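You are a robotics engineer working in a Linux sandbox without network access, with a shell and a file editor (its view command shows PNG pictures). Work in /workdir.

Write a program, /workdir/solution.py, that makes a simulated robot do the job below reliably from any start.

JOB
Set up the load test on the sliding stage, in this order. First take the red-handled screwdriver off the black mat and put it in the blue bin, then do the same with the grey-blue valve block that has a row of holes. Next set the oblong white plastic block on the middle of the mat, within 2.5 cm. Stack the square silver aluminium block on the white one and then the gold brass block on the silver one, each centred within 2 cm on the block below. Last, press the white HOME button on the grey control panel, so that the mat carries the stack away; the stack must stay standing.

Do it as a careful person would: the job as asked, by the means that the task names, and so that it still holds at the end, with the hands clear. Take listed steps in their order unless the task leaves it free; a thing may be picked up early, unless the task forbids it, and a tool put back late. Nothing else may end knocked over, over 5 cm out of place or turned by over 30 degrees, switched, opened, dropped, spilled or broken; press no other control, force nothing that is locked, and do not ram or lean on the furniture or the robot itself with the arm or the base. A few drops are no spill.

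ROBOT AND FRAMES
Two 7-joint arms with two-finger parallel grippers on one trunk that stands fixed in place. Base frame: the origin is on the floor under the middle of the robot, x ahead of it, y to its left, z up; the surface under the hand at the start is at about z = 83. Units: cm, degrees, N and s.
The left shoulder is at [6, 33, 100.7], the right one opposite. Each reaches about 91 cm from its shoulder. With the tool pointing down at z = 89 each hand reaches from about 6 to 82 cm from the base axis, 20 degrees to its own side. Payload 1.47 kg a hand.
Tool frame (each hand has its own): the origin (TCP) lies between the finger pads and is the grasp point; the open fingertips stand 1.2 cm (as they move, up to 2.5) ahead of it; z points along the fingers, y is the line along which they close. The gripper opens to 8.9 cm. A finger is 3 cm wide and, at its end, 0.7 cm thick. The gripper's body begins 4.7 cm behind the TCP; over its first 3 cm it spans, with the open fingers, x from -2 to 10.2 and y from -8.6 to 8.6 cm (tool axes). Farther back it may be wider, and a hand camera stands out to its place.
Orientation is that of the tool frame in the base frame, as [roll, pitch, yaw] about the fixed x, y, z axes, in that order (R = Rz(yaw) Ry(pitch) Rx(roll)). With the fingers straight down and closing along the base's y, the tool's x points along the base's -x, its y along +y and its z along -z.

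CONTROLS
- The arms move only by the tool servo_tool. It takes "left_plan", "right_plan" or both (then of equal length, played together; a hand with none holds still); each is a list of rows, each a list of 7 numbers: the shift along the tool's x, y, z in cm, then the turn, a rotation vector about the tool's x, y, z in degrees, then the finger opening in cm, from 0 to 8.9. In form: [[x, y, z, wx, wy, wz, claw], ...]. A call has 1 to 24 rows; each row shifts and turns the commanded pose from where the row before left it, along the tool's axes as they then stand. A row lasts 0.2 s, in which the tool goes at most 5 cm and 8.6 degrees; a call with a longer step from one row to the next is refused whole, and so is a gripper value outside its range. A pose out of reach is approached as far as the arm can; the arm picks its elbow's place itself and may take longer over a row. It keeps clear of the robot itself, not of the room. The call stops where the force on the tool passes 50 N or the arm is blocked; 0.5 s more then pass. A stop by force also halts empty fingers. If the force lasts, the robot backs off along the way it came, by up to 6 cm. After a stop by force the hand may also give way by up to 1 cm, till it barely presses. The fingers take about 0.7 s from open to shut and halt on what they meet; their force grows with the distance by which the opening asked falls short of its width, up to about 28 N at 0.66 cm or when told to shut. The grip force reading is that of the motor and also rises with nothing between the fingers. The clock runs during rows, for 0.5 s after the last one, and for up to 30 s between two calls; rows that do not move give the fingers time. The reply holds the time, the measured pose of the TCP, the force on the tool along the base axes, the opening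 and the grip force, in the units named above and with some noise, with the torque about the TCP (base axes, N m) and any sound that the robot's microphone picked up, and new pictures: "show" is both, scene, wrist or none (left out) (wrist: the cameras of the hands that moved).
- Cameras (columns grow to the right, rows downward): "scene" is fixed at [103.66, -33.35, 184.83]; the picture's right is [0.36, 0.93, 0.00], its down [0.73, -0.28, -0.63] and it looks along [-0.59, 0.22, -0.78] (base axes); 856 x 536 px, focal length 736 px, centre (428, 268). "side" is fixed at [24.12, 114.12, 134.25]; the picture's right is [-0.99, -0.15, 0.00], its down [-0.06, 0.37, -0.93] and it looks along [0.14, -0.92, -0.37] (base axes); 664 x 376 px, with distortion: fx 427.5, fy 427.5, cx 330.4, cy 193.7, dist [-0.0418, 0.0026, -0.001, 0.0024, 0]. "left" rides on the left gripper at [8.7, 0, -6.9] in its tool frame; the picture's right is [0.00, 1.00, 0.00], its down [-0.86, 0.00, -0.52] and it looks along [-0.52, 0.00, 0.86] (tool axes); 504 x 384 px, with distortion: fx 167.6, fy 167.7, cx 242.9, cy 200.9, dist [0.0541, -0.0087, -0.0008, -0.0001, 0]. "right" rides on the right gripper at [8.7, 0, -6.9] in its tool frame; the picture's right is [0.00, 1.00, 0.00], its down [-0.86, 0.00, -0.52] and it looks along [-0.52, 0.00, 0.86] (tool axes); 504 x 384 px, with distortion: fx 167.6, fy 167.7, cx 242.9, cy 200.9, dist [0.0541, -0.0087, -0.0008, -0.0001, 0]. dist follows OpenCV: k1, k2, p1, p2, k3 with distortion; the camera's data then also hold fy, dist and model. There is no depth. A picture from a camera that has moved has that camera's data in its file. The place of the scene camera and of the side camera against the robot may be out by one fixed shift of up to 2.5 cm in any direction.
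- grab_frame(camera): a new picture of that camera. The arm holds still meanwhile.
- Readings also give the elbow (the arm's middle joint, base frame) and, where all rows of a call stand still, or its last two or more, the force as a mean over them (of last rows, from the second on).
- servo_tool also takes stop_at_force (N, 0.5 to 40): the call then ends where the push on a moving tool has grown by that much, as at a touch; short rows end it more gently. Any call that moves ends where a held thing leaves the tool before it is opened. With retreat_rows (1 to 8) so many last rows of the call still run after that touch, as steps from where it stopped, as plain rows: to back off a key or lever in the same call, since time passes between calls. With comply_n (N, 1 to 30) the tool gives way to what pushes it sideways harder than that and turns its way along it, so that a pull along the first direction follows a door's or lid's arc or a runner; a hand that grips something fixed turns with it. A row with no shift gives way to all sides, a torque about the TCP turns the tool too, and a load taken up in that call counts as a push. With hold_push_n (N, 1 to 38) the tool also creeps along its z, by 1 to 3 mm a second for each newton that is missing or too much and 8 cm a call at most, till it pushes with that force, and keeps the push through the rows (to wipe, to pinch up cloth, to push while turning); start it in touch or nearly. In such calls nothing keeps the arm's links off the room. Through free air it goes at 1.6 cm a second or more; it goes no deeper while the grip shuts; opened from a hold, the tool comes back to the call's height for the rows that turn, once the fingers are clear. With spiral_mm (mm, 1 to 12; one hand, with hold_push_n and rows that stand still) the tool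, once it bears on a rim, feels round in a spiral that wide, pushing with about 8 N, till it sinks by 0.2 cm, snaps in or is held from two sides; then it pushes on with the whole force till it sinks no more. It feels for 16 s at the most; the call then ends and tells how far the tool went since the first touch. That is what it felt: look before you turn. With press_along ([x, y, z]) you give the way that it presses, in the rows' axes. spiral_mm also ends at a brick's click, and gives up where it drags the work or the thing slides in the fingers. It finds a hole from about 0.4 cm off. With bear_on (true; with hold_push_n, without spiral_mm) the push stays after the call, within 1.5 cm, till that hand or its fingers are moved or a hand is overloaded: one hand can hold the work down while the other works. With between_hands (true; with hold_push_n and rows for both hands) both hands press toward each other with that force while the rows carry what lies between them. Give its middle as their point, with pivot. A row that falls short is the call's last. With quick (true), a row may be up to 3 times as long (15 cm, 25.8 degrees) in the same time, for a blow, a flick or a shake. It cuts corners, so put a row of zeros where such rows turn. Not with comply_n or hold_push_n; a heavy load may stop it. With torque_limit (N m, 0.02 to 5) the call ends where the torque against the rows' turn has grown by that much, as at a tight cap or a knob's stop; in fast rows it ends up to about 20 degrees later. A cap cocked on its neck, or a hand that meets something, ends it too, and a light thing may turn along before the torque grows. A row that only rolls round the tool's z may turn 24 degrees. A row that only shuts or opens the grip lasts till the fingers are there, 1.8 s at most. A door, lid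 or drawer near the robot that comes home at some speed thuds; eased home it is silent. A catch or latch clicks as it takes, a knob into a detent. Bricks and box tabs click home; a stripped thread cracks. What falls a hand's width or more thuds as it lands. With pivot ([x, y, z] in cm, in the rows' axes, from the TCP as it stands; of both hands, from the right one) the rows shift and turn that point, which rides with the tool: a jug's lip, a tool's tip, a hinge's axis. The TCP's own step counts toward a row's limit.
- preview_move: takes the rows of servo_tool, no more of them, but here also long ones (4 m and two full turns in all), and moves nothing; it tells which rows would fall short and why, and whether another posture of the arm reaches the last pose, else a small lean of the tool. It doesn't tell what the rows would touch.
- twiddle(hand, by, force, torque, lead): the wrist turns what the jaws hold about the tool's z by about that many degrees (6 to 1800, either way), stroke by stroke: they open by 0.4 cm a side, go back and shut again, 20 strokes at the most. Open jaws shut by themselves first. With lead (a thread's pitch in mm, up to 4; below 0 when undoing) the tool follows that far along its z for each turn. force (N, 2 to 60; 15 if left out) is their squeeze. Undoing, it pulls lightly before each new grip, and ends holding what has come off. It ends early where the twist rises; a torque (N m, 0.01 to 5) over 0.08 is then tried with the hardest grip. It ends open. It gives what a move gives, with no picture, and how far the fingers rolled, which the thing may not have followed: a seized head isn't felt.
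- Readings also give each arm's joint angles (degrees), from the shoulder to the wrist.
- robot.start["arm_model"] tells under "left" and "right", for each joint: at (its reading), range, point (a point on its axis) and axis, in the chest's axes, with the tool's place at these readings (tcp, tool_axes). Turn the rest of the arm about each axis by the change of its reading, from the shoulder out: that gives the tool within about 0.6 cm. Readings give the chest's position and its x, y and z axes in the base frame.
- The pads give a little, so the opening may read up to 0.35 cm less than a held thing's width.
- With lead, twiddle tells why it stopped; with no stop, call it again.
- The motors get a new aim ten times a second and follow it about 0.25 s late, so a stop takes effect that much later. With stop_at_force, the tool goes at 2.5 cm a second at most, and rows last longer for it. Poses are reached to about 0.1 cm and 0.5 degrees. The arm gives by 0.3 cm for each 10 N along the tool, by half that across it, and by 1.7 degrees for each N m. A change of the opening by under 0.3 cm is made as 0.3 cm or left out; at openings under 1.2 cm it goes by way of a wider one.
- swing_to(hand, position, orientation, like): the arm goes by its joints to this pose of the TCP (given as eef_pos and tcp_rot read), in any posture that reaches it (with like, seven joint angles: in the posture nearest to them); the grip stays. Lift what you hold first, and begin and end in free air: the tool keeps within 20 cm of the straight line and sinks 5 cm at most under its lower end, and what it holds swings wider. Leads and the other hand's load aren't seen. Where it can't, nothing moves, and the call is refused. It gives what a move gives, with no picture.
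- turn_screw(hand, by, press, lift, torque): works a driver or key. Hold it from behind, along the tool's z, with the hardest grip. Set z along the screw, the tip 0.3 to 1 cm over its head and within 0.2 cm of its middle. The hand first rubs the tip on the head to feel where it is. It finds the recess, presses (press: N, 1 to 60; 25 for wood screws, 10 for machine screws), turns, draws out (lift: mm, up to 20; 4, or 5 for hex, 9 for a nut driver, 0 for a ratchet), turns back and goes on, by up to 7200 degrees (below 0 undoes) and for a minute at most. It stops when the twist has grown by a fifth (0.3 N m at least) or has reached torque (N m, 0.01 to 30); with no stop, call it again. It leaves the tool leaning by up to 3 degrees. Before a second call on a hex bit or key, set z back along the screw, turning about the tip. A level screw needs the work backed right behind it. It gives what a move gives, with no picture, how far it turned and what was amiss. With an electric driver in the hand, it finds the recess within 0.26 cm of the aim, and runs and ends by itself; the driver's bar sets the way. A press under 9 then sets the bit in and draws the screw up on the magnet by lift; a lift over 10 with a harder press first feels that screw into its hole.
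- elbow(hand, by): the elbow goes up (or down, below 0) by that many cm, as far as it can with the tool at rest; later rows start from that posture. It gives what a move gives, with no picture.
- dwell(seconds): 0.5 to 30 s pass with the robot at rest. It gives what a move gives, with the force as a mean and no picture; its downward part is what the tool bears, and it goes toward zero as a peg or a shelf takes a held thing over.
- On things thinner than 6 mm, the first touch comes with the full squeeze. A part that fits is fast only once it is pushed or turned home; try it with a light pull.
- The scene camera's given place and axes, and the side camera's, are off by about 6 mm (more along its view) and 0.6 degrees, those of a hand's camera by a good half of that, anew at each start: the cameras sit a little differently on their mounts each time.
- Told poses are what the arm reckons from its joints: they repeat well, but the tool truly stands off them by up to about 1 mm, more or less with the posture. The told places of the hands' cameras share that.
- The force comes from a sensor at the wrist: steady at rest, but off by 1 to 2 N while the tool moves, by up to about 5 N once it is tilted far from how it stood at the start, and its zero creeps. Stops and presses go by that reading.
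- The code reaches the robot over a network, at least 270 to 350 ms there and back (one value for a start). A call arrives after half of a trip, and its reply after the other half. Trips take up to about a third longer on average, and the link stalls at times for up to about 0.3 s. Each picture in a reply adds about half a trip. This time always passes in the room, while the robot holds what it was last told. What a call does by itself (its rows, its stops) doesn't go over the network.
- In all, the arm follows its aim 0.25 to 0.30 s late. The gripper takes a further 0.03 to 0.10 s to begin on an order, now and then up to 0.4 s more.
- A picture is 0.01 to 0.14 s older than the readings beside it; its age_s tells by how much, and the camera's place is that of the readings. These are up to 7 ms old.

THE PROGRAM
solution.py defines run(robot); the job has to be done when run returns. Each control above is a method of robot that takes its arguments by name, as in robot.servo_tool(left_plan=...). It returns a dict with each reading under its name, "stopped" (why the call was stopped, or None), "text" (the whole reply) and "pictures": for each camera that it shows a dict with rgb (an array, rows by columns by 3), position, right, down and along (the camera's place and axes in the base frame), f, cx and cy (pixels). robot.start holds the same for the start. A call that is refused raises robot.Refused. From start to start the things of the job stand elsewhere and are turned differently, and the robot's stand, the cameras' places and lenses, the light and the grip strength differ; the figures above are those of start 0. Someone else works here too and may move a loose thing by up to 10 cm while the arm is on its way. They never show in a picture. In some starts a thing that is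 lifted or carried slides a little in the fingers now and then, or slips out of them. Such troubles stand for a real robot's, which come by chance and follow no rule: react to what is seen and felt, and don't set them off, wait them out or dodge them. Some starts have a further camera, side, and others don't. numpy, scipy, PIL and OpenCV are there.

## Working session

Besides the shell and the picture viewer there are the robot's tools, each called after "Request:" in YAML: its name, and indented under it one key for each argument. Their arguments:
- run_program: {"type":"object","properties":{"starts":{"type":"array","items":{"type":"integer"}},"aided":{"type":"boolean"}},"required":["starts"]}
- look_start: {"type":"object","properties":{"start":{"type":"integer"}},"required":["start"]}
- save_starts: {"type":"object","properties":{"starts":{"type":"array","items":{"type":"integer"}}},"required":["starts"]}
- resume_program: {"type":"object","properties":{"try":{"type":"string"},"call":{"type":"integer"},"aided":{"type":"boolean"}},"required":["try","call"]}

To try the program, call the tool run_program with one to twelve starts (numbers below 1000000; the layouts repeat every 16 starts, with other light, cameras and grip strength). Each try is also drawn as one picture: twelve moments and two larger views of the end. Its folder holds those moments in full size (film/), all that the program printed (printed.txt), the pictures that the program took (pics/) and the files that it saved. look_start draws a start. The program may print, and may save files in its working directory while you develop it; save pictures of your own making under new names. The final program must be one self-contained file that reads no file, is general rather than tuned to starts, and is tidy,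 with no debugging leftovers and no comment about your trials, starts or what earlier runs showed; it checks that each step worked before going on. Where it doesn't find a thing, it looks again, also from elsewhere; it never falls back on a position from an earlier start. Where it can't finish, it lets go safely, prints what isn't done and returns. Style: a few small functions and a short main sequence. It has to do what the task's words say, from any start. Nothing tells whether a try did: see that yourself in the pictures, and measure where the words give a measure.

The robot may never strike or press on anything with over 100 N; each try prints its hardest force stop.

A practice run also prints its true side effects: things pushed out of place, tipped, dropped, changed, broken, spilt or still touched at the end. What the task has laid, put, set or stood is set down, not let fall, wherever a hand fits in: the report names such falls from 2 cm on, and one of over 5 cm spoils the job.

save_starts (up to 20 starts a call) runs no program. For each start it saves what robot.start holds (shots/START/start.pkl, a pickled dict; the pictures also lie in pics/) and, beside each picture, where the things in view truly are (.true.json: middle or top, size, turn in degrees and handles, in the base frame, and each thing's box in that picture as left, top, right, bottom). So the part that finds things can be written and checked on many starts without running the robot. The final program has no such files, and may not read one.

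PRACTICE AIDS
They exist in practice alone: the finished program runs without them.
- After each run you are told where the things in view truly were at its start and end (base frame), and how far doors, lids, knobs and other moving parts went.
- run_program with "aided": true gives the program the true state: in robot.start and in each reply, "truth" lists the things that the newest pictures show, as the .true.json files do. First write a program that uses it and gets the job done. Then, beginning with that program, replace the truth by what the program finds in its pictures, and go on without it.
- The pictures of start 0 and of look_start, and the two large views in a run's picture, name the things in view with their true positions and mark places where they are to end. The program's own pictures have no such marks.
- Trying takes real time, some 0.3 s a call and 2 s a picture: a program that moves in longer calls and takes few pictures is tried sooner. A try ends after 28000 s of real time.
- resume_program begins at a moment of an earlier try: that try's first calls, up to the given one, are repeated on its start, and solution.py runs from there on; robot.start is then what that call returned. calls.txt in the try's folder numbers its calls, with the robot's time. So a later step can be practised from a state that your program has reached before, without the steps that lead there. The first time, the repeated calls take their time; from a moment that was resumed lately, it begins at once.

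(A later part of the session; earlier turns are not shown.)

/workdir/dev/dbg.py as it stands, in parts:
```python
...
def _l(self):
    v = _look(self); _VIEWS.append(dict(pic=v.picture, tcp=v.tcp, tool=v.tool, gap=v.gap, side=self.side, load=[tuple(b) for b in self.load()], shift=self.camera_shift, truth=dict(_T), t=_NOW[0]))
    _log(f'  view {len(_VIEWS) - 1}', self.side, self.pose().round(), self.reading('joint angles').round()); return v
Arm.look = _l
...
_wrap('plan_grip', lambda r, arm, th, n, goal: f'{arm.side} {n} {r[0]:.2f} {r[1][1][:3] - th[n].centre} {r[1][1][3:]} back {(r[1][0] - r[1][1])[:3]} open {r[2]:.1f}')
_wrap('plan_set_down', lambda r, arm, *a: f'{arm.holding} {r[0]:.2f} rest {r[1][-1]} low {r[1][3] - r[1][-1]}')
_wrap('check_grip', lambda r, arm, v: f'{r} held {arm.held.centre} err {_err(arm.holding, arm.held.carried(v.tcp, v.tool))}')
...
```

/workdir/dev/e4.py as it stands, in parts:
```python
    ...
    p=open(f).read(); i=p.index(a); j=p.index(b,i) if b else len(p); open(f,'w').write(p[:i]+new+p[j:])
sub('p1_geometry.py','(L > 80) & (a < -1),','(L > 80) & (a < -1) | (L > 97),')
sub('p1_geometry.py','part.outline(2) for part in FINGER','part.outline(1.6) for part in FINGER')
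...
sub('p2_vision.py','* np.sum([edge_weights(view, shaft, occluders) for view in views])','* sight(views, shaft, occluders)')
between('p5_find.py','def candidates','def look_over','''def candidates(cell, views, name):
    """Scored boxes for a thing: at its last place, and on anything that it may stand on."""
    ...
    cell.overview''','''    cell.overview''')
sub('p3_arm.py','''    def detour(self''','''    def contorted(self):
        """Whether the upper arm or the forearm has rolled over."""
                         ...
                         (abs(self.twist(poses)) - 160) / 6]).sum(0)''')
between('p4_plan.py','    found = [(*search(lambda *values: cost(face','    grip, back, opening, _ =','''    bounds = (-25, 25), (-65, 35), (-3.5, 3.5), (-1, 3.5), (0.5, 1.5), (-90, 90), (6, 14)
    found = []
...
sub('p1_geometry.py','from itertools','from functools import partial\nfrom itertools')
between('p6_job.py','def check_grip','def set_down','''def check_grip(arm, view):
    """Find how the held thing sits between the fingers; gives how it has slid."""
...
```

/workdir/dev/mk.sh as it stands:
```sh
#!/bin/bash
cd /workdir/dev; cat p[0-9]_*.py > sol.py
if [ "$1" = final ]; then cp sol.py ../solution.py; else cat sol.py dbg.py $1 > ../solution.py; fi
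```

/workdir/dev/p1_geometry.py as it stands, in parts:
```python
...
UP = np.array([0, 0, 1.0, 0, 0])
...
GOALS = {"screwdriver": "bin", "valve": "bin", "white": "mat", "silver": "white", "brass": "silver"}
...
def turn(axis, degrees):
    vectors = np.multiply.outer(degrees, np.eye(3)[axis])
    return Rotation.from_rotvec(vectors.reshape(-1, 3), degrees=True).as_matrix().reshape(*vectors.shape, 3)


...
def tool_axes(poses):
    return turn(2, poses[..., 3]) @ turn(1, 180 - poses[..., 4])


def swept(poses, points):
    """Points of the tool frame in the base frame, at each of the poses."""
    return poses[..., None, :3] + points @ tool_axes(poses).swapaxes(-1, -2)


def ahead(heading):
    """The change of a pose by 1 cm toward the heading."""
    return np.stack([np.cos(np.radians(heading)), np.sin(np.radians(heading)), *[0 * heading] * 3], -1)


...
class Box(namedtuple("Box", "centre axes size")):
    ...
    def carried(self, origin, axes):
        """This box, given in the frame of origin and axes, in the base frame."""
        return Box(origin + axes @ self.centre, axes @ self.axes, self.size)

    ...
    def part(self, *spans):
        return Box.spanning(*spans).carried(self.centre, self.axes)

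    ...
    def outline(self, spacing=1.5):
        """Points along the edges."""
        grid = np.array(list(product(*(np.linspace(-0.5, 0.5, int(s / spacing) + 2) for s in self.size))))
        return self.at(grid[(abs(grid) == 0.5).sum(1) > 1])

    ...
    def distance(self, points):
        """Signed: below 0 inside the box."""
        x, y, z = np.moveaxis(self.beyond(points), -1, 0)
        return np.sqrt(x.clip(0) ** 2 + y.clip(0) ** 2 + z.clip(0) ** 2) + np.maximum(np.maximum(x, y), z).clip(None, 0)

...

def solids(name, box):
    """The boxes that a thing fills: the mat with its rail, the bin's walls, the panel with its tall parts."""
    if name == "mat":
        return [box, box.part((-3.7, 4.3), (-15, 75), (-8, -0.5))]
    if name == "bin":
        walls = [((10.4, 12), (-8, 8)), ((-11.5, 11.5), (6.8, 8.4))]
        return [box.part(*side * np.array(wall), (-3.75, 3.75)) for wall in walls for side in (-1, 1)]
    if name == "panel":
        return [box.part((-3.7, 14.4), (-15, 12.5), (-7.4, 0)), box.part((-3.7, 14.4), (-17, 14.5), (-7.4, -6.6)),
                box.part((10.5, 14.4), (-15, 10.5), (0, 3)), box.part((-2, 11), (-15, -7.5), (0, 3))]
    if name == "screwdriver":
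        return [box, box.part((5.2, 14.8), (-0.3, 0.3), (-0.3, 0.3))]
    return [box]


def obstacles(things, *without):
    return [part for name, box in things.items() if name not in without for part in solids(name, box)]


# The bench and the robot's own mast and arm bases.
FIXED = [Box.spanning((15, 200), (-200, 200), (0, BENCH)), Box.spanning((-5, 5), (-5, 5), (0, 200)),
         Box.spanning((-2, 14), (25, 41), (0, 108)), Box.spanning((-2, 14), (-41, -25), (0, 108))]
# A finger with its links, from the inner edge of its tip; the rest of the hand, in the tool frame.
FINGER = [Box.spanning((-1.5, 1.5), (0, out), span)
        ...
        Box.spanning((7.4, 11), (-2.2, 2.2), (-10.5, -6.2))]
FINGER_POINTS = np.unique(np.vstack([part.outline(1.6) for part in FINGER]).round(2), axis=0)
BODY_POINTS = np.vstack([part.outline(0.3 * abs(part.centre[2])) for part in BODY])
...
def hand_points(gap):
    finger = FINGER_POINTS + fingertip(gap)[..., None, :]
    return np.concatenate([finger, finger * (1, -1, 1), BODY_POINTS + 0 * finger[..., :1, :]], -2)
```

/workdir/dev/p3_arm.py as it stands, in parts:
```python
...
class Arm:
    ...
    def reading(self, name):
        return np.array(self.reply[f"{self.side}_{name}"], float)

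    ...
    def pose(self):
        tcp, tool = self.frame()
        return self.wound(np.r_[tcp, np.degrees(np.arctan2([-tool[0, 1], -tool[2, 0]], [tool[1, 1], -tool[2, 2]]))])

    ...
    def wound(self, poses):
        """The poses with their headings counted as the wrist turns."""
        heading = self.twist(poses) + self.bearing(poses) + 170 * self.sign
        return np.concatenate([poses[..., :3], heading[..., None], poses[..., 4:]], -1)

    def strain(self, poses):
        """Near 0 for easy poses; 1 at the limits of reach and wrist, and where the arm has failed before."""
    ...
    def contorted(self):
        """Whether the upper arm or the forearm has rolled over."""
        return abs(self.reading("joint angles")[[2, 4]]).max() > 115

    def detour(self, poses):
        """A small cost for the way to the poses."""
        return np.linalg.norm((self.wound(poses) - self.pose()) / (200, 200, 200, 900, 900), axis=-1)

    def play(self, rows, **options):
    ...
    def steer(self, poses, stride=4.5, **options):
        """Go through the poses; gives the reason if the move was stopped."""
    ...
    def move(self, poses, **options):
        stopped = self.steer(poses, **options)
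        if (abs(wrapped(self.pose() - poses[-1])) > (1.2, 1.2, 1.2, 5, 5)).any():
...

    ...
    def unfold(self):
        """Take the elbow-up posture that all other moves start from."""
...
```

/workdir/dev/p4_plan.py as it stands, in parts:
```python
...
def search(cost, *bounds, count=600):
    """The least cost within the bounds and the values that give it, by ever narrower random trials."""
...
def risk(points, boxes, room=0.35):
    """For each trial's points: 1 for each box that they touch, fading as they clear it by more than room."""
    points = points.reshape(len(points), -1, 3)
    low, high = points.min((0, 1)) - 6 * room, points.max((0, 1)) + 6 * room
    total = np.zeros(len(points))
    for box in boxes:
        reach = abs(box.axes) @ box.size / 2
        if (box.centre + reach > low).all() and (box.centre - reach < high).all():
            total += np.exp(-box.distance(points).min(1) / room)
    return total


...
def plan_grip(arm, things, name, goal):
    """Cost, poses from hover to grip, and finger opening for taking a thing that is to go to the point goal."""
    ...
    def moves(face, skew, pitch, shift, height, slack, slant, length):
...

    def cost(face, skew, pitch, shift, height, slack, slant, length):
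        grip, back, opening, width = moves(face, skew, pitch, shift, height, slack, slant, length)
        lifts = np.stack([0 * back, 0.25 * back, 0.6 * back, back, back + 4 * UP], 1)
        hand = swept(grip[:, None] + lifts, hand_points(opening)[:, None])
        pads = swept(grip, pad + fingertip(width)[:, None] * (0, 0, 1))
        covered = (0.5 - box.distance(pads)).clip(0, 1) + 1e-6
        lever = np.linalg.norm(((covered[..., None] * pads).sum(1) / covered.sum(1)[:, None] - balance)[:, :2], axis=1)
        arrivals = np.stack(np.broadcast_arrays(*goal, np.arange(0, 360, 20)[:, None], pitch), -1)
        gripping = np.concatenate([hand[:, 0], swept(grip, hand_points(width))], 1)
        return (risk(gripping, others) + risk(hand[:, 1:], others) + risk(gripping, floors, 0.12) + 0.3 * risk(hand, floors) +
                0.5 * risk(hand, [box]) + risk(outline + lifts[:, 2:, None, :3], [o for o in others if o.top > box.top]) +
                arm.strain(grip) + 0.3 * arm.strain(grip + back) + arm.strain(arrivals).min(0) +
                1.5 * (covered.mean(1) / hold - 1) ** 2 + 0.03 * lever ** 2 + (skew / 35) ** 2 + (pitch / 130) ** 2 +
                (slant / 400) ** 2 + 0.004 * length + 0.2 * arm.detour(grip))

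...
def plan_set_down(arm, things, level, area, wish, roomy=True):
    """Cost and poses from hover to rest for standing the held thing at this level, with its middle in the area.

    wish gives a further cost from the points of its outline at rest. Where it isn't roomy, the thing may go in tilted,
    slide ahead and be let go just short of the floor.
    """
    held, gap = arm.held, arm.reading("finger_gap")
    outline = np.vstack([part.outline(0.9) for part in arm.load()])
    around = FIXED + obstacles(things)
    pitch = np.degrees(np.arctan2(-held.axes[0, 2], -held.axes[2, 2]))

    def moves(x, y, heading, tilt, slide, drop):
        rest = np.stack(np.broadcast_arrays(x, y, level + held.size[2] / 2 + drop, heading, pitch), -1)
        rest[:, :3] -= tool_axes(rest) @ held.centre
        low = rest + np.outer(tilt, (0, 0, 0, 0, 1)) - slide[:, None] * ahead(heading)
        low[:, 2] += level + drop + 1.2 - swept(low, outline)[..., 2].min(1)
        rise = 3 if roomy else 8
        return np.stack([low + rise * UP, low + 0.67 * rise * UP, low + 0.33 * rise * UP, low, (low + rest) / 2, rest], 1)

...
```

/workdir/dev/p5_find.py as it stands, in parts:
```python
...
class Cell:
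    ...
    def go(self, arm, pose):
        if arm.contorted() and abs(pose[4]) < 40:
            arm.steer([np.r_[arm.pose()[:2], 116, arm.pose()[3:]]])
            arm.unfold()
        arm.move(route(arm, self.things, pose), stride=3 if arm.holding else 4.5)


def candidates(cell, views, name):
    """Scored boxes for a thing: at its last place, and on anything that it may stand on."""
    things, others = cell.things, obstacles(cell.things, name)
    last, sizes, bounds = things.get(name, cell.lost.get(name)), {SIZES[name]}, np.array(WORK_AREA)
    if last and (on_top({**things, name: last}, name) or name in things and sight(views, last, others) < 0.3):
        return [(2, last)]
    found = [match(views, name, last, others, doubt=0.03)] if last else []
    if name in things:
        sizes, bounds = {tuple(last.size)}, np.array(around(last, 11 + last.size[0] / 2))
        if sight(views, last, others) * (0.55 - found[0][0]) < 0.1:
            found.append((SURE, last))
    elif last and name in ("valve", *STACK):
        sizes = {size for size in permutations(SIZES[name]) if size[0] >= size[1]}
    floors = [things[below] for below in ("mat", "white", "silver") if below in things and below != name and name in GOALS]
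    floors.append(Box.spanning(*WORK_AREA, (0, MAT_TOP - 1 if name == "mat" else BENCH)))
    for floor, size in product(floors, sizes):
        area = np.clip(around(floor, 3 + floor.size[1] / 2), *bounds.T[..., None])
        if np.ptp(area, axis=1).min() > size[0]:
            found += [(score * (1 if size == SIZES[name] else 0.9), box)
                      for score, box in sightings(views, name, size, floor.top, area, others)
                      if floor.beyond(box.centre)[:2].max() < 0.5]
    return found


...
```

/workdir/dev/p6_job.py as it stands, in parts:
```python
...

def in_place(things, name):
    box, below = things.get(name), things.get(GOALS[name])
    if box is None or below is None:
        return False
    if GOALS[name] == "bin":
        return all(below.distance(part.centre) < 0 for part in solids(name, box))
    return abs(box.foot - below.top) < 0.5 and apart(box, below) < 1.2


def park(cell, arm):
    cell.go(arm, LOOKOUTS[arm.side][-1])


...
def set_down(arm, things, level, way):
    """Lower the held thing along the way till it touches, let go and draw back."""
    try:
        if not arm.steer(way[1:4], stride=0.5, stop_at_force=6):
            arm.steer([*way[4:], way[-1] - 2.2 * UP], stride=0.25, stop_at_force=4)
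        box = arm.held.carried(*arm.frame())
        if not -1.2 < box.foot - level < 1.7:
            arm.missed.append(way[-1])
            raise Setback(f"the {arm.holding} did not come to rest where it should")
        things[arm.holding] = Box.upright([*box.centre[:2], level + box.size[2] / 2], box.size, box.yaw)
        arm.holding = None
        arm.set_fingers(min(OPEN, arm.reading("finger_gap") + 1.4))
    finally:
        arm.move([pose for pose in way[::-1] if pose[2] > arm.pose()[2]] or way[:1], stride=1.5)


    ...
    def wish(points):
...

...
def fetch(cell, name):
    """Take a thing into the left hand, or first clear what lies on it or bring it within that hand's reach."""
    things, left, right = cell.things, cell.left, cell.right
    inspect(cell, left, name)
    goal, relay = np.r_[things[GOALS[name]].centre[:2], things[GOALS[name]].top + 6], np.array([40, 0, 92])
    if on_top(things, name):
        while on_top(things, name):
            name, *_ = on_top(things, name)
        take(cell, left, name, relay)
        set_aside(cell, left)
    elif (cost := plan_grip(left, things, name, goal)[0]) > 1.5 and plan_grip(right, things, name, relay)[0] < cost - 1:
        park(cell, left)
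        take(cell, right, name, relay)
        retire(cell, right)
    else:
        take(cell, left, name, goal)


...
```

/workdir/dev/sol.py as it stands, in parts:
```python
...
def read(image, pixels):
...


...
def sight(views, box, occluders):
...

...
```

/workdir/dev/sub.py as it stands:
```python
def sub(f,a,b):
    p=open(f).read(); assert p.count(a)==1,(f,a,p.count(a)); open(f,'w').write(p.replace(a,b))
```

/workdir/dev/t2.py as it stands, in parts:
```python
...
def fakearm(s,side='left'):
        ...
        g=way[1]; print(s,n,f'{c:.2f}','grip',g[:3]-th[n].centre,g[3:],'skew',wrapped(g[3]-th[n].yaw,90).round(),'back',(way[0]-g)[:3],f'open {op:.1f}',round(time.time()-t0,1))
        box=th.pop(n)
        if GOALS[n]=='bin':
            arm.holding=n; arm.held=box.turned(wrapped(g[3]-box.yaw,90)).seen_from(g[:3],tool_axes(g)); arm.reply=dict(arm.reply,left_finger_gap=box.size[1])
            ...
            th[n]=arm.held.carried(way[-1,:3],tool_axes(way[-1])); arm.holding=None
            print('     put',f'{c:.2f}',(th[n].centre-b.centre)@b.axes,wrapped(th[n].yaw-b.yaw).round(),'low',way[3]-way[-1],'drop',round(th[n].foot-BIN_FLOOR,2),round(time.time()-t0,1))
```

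```bash
cd /workdir/dev && python - <<'E'
from sub import sub
sub('p1_geometry.py','''        walls = [((10.4, 12), (-8, 8)), ((-11.5, 11.5), (6.8, 8.4))]
        return [box.part(*side * np.array(wall), (-3.75, 3.75)) for wall in walls for side in (-1, 1)]
''','''        walls = [Box(np.array([inner + 0.6, 0, 0]), turn(1, 9), np.array([1.2, length, 7.5]))
                 for inner, length in ((10.2, 16), (6.7, 23))]
        return [walls[side % 2].carried(box.centre, box.axes @ turn(2, 90 * side)) for side in range(4)]
''')
sub('p1_geometry.py','''def obstacles(things, *without):
    return [part for name, box in things.items() if name not in without for part in solids(name, box)]
''','''def obstacles(things, *without):
    return [part for name, box in things.items() if name not in without for part in solids(name, box)]


def shelter(things):
    """The mat with the room below it, which cannot be reached from straight above."""
    return things["mat"].part((-15, 15), (-17, 17), (-8, 0.5))
''')
sub('p4_plan.py','''        lifts = np.stack([0 * back, 0.25 * back, 0.6 * back, back, back + 4 * UP], 1)
        hand = swept(grip[:, None] + lifts, hand_points(opening)[:, None])
''','''        lifts = np.linspace(0, back, 5, axis=1)
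        hand, load = swept(grip[:, None] + lifts, hand_points(opening)[:, None]), outline + lifts[:, 1:, None, :3]
''')
sub('p4_plan.py','''                0.5 * risk(hand, [box]) + risk(outline + lifts[:, 2:, None, :3], [o for o in others if o.top > box.top]) +
                arm.strain(grip) + 0.3 * arm.strain(grip + back) + arm.strain(arrivals).min(0) +
''','''                0.5 * risk(hand, [box]) + risk(load, [other for other in others if other.top > box.centre[2]]) +
                risk(np.concatenate([hand[:, -1], load[:, -1]], 1), [shelter(things)]) +
                np.maximum(arm.strain(grip), arm.strain(grip + back)) + arm.strain(arrivals).min(0) +
''')
a=open('p4_plan.py').read(); i=a.index('    def moves(x, y, heading, tilt, slide, drop):')
a=a[:i]+'''    def moves(x, y, heading, tilt, slide, bend, drop):
        rest = np.stack(np.broadcast_arrays(x, y, level + held.size[2] / 2 + drop, heading, pitch), -1)
        rest[:, :3] -= tool_axes(rest) @ held.centre
        done = np.linspace(0, 1, 1 if roomy else 5)[:, None]
        low = rest - (slide * (1 - done) ** bend)[..., None] * ahead(heading)
        low[..., 4] += tilt * (1 - done ** bend)
        low[..., 2] += level + 1.3 - swept(low, outline)[..., 2].min(-1)
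        return np.stack([low[0] + (3 if roomy else 8) * UP, *low, rest], 1)

    def cost(x, y, heading, tilt, slide, bend, drop):
        way = moves(x, y, heading, tilt, slide, bend, drop)
        hand, load = swept(way[:, 1:], hand_points(gap + 1.2)), swept(way[:, 1:], outline)
        return (risk(hand, boxes) + risk(load, [box for box in boxes if box.top > level + 0.5]) +
                risk(np.concatenate([hand[:, 0], load[:, 0]], 1), [shelter(things)]) + arm.strain(way).max(1) +
                wish(load[:, -1]) + arm.detour(way[:, 0]) + (tilt / 70) ** 2 + 0.02 * abs(slide) + 0.25 * drop)

    freedom = [(0, 0), (0, 0), (1, 1), (0, 0)] if roomy else [(-35, 35), (-7, 7), (1, 3), (0, 1.2)]
    least, values = min((search(cost, *area, (heading, heading + 90), *freedom, count=120 if roomy else 600)
                         for heading in range(0, 360, 90)), key=lambda trial: trial[0])
    return least, moves(*values)[0]


'''
a=a.replace("    around = FIXED + obstacles(things)\n","    boxes = FIXED + obstacles(things)\n")
open('p4_plan.py','w').write(a)
sub('p3_arm.py','''        """Whether the upper arm or the forearm has rolled over."""
        return abs(self.reading("joint angles")[[2, 4]]).max() > 115
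''','''        """Whether the hand leans far, or the upper arm or the forearm has rolled over."""
        return abs(self.pose()[4]) > 50 or abs(self.reading("joint angles")[[2, 4]]).max() > 115
''')
sub('p3_arm.py','''        """A small cost for the way to the poses."""
        return np.linalg.norm((self.wound(poses) - self.pose()) / (200, 200, 200, 900, 900), axis=-1)
''','''        """A cost for the way to the poses; it is small unless the hand has to swing round while it leans far."""
        change, lean = self.wound(poses) - self.pose(), abs(poses[..., 4]).clip(0, abs(self.pose()[4]))
        return np.linalg.norm(change / (200, 200, 200, 900, 900), axis=-1) + (change[..., 3] / 90) ** 2 * (lean / 55) ** 6
''')
sub('p5_find.py','''            arm.steer([np.r_[arm.pose()[:2], 116, arm.pose()[3:]]])
            arm.unfold()
''','''            arm.steer([np.r_[arm.pose()[:2], 112, arm.pose()[3:]]])
            with suppress(arm.robot.Refused):
                arm.unfold()
''')
sub('p6_job.py','''        if not arm.steer(way[1:4], stride=0.5, stop_at_force=6):
            arm.steer([*way[4:], way[-1] - 2.2 * UP], stride=0.25, stop_at_force=4)
''','''        if not arm.steer(way[1:2], stride=0.5, stop_at_force=6):
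            arm.steer([*way[2:], way[-1] - 2.2 * UP], stride=0.25, stop_at_force=4)
''')
sub('p6_job.py','''        arm.move([pose for pose in way[::-1] if pose[2] > arm.pose()[2]] or way[:1], stride=1.5)
''','''        reached = np.linalg.norm((way - arm.pose()) * (1, 1, 1, 0, 0.2), axis=1).argmin()
        arm.move(way[:max(reached, 1)][::-1], stride=1.5)
''')
sub('p6_job.py','> 1.5 and plan_grip(right, things, name, relay)[0] < cost - 1:','> 1.2 and plan_grip(right, things, name, relay)[0] < cost - 0.6:')
sub('dbg.py',"low {r[1][3] - r[1][-1]}","low {r[1][1] - r[1][-1]}")
sub('dbg.py',"self.reading('joint angles').round()); return v","self.reading('joint angles').round(), 'el', self.reading('elbow')[2].round()); return v")
sub('t2.py',"way[3]-way[-1]","way[1]-way[-1],'mid',way[3]-way[-1]")
sub('t2.py',"        box=th.pop(n)\n","        if c>1: r=plan_grip(fakearm(s,'right'),th,n,np.array([40,0,92])); print('      right',round(r[0],2),r[1][1][3:],(r[1][0]-r[1][1])[:3])\n        box=th.pop(n)\n")
E
./mk.sh; (python t2.py 8 9 5 7 > a.txt &  python t2.py 12 3 2 13 > b.txt; wait); cat a.txt b.txt
```

```text
262
8 screwdriver 0.37 grip [-0.   -0.99  1.78] [-85.78  -0.21] skew 4.0 back [-0.05  0.71  6.31] open 6.2 1.6
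     put 2.05 [-3.91 -1.84 -1.14] 29.0 low [ -4.09  -0.81   6.47   0.   -32.14] mid [ -0.97  -0.19   4.98   0.   -24.5 ] drop 1.06 5.9
8 valve 0.09 grip [ 0.   -0.08  1.78] [-89.82  -0.33] skew 0.0 back [ 0.   -1.38  6.1 ] open 5.7 1.6
     put 2.06 [-5.39  2.21 -0.1 ] -147.0 low [-0.08 -0.02  0.29  0.   -2.95] mid [-0.01 -0.    0.26  0.   -2.48] drop 1.2 5.7
8 white 0.15 grip [0.07 0.08 1.13] [228.43   1.04] skew -2.0 back [-0.14 -0.16  6.  ] open 7.0 3.8
8 silver 0.20 grip [-0.45 -0.26  1.15] [209.98 -10.69] skew -1.0 back [-3.66 -2.11  4.35] open 7.2 4.7
8 brass 0.24 grip [0.09 0.16 1.21] [-118.12    0.59] skew 3.0 back [2.26 4.23 4.58] open 7.1 4.1
9 screwdriver 0.44 grip [-0.03 -0.28  1.81] [92.71 -0.1 ] skew 3.0 back [-0.26  5.56  2.25] open 5.8 1.9
     put 1.75 [ 4.01 -1.73 -1.07] 151.0 low [-3.22 -4.29  6.75  0.   32.07] mid [-0.46 -0.61  5.83  0.   27.47] drop 1.13 5.5
9 valve 0.08 grip [0.   0.14 1.77] [89.16  0.49] skew -1.0 back [0.02 1.27 5.86] open 5.9 1.5
     put 0.99 [-5.06 -1.73 -0.11] 128.0 low [ 0.    0.    0.22  0.   -1.7 ] mid [ 0.    0.    0.2   0.   -1.34] drop 1.19 4.5
9 white 0.11 grip [0.04 0.08 1.17] [65.75 -4.37] skew -1.0 back [-0.75 -1.66  5.75] open 7.1 3.5
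9 silver 0.11 grip [-0.   -0.01  1.09] [86.92 -7.65] skew 1.0 back [0.   0.05 6.3 ] open 8.1 3.2
9 brass 0.25 grip [-0.08 -0.23  1.44] [70.35 11.82] skew 0.0 back [-1.8  -5.04  4.84] open 6.9 3.8
5 screwdriver 0.39 grip [ 0.02 -0.65  1.82] [87.3  -0.18] skew -3.0 back [0.34 7.13 3.73] open 5.8 1.9
     put 1.64 [ 4.22 -0.73 -1.17] 156.0 low [  0.04   0.08   1.34   0.   -11.07] mid [ 0.01  0.03  1.02  0.   -7.56] drop 1.03 8.1
5 valve 0.09 grip [-0.   -0.01  1.75] [89.54  0.68] skew -0.0 back [ 0.02  2.15 10.05] open 5.9 1.8
     put 3.17 [ 4.7  -0.92 -0.26] 155.0 low [  0.23   0.51   1.61   0.   -28.36] mid [  0.06   0.12   1.39   0.   -21.55] drop 1.04 7.0
5 white 0.10 grip [-0.02 -0.03  0.75] [411.61   2.37] skew -1.0 back [-0.05 -0.07  7.62] open 8.9 4.0
5 silver 0.12 grip [ 0.08 -0.01  1.02] [173.83   4.11] skew 1.0 back [-1.    0.11  6.13] open 8.0 4.4
5 brass 0.27 grip [-0.38  0.    1.46] [179.76 -16.58] skew 1.0 back [-4.6   0.02  7.2 ] open 7.0 3.4
7 screwdriver 0.35 grip [-0.01 -0.79  1.78] [91.4  -0.07] skew 1.0 back [-0.    0.17  6.  ] open 5.7 2.0
     put 1.36 [-4.08 -1.89 -1.02] 29.0 low [-0.15 -0.1   3.61  0.   18.26] mid [-0.05 -0.04  2.1   0.   11.63] drop 1.18 7.0
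7 valve 0.08 grip [ 0.   -0.03  1.78] [90.78  3.9 ] skew 1.0 back [-0.02  1.58  6.86] open 5.9 1.2
     put 2.22 [-0.97 -0.21 -1.04] 27.0 low [ 0.02  0.02  1.06  0.   -0.18] mid [ 0.01  0.    1.05  0.   -0.13] drop 0.26 3.7
7 white 0.22 grip [0.35 0.26 0.91] [216.25   9.  ] skew 2.0 back [4.66 3.41 3.94] open 8.9 4.4
7 silver 0.38 grip [-1.37 -0.44  1.23] [17.86 35.  ] skew -2.0 back [-9.24 -2.98  0.96] open 8.1 4.2
7 brass 0.17 grip [0.   0.   1.31] [59.83 -0.45] skew 1.0 back [-0.85 -1.45  6.52] open 6.9 3.7
262
12 screwdriver 0.55 grip [-0.02 -0.76  1.93] [-84.19   6.17] skew 6.0 back [-0.48  4.69  3.71] open 5.8 1.9
     put 1.33 [-4.08  2.12 -1.  ] -30.0 low [ -0.3    1.17   5.05   0.   -25.12] mid [ -0.08   0.33   3.54   0.   -18.05] drop 1.2 7.4
12 valve 0.10 grip [0.   0.   1.78] [-91.1    3.14] skew -1.0 back [0.02 1.23 6.32] open 5.9 1.7
     put 1.79 [ 4.5   1.64 -0.93] -25.0 low [ -0.89   2.57   2.23   0.   -26.42] mid [ -0.37   1.06   1.81   0.   -15.57] drop 0.37 7.8
12 white 0.61 grip [-0.13  0.77  1.15] [ 99.27 -36.85] skew -3.0 back [-0.89  5.48  6.23] open 7.3 21.5
12 silver 0.16 grip [-0.15 -0.11  1.08] [-143.95   -8.99] skew 2.0 back [-1.68 -1.22  5.94] open 8.2 4.2
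12 brass 0.25 grip [-0.06 -0.23  1.44] [255.22 -10.99] skew -1.0 back [ 0.66  2.5  11.86] open 7.1 3.5
3 screwdriver 0.36 grip [ 0.   -1.09  1.77] [92.43  0.09] skew 2.0 back [-0.1   2.26  7.25] open 5.8 1.8
     put 1.43 [ 4.06  1.83 -1.  ] -153.0 low [-0.    0.    4.69  0.   23.95] mid [-0.    0.    3.53  0.   18.43] drop 1.2 7.4
3 valve 0.08 grip [ 0.   -0.02  1.75] [90.55  0.79] skew 1.0 back [-0.    0.41  6.43] open 5.8 1.5
     put 0.94 [-4.92  1.62 -0.38] -153.0 low [ 0.14 -0.    0.48  0.    1.6 ] mid [ 0.03 -0.    0.46  0.    1.26] drop 0.92 6.3
3 white 0.11 grip [0.02 0.02 1.17] [45.88 -1.05] skew -0.0 back [-2.31 -2.39  7.27] open 6.9 3.8
3 silver 2.10 grip [-0.37  0.04  1.95] [173.44   0.42] skew -11.0 back [-13.62   1.57   0.6 ] open 8.8 18.1
      right 0.99 [180.04 -65.  ] [-9.9  -0.01  0.07]
3 brass 0.17 grip [ 0.08 -0.11  1.18] [126.71  -0.51] skew 2.0 back [-0.26  0.35  6.16] open 7.1 2.7
2 screwdriver 0.49 grip [ 0.01 -1.11  1.77] [-84.23   0.61] skew 6.0 back [-0.72  7.17  4.51] open 6.4 1.4
     put 1.32 [-3.98  1.08 -1.05] -27.0 low [-0.35 -0.02  1.43  0.   12.27] mid [-0.08 -0.01  1.14  0.    9.3 ] drop 1.15 4.6
2 valve 0.08 grip [ 0.   -0.19  1.76] [90.97  2.7 ] skew 1.0 back [-0.    0.02  6.23] open 5.9 1.3
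     put 0.81 [ 5.16  1.45 -0.4 ] 139.0 low [-0.08  0.01  0.78  0.   -5.76] mid [-0.03  0.01  0.65  0.   -3.6 ] drop 0.9 4.4
2 white 0.11 grip [0.1  0.02 0.78] [371.12  -5.5 ] skew 0.0 back [-1.88 -0.37  5.83] open 8.6 3.8
2 silver 0.43 grip [-1.16 -0.32  1.26] [15.51 33.68] skew -6.0 back [-7.7  -2.14  6.37] open 8.6 4.2
2 brass 0.49 grip [-0.23 -0.44  1.34] [242.53 -55.84] skew 2.0 back [-2.97 -5.72  3.06] open 7.1 3.3
13 screwdriver 0.38 grip [ 0.01 -0.73  1.78] [87.95  0.4 ] skew -2.0 back [0.07 1.87 7.29] open 5.8 1.4
     put 1.39 [ 3.97  1.72 -1.  ] -152.0 low [ 0.05  0.34  3.35  0.   17.12] mid [ 0.01  0.04  2.86  0.   14.97] drop 1.2 4.9
13 valve 0.09 grip [ 0.   -0.07  1.7 ] [90.86  5.23] skew 1.0 back [-0.    0.15  6.  ] open 5.5 1.3
     put 1.19 [-4.73  1.41 -0.63] 28.0 low [ 0.01  0.05  0.78  0.   -2.29] mid [ 0.    0.02  0.73  0.   -1.47] drop 0.67 4.9
13 white 0.14 grip [-0.    0.18  1.12] [90.34 -0.5 ] skew 0.0 back [-0.03  4.3   7.12] open 6.7 3.5
13 silver 0.09 grip [-0.   -0.    0.94] [64.7   0.16] skew 1.0 back [-0.38 -0.81  5.94] open 8.1 3.4
13 brass 0.30 grip [ 0.02 -0.12  1.4 ] [101.13   2.47] skew -7.0 back [-0.05  0.24  6.09] open 6.0 2.9
```

```bash
cd /workdir/dev && python - <<'E'
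from sub import sub
sub('p1_geometry.py','''        grid = np.array(list(product(*(np.linspace(-0.5, 0.5, int(s / spacing) + 2) for s in self.size))))
''','''        grid = np.array(list(product(*(np.linspace(-0.5, 0.5, int(steps) + 2) for steps in self.size / spacing))))
''')
sub('p1_geometry.py','part.outline(1.6) for','part.outline((1.6, 2.4, 0.85)) for')
sub('p4_plan.py','''    """For each trial's points: 1 for each box that they touch, fading as they clear it by more than room."""''',
'''    """For each trial's points: 3 or more for each box that they touch, fading as they clear it by more than room."""''')
sub('p4_plan.py','''            total += np.exp(-box.distance(points).min(1) / room)
''','''            gap = box.distance(points).min(1)
            total += np.exp(-gap / room) + 2 * (gap < 0)
''')
sub('p4_plan.py','''(skew / 35) ** 2 + (pitch / 130) ** 2 +
                (slant / 400) ** 2''','''(skew / 35) ** 2 + (pitch / 130) ** 2 +
                (pitch / 78) ** 6 + (slant / 400) ** 2''')
sub('p5_find.py','''        if sight(views, last, others) * (0.55 - found[0][0]) < 0.1:
''','''        if sight(views, last, others) * (0.55 - found[0][0]) < 0.1 or GOALS.get(name) == "bin" and in_place(things, name):
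''')
a=open('p6_job.py').read(); i=a.index('def in_place'); j=a.index('def park'); blk=a[i:j]
open('p6_job.py','w').write(a[:i]+a[j:])
sub('p1_geometry.py','def solids(name, box):',blk+'def solids(name, box):')
E
./mk.sh; (N=5 python t2.py 3 > a.txt &  N=5 python t2.py 2 15 > b.txt; wait); cat a.txt b.txt | grep -v "put\|screwdriver\|valve"
```

```text
294
3 white 0.10 grip [0.07 0.08 1.14] [46.76  1.27] skew 1.0 back [0.47 0.5  6.77] open 7.1 4.5
3 silver 2.60 grip [-0.46  0.01  0.5 ] [178.62 -65.  ] skew -5.0 back [-9.56  0.23  0.  ] open 7.6 26.2
      right 1.31 [180.14 -64.22] [-10.06  -0.02   1.69]
3 brass 0.16 grip [0.14 0.1  1.23] [35.05 -0.39] skew 0.0 back [-0.23 -0.16  5.99] open 7.0 3.9
294
2 white 0.10 grip [-0.08 -0.02  0.74] [370.12  -3.63] skew -1.0 back [-1.55 -0.28  6.02] open 8.9 4.3
2 silver 0.41 grip [-1.24 -0.29  1.24] [-166.95  -29.35] skew -9.0 back [-5.25 -1.22  3.84] open 8.1 4.7
2 brass 0.56 grip [-0.35 -0.79  1.51] [246.  -42.1] skew 5.0 back [-3.08 -6.92  8.03] open 6.8 3.8
15 white 0.09 grip [-0.08 -0.04  0.83] [24.99 -0.64] skew -1.0 back [-1.55 -0.72  5.75] open 8.9 4.0
15 silver 0.24 grip [-0.9  -0.26  1.23] [376.06  24.46] skew -2.0 back [-7.05 -2.03  6.25] open 7.9 4.3
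15 brass 0.17 grip [-0.11 -0.08  1.15] [36.67 -0.89] skew 3.0 back [-1.76 -1.31  5.63] open 7.2 4.4
```

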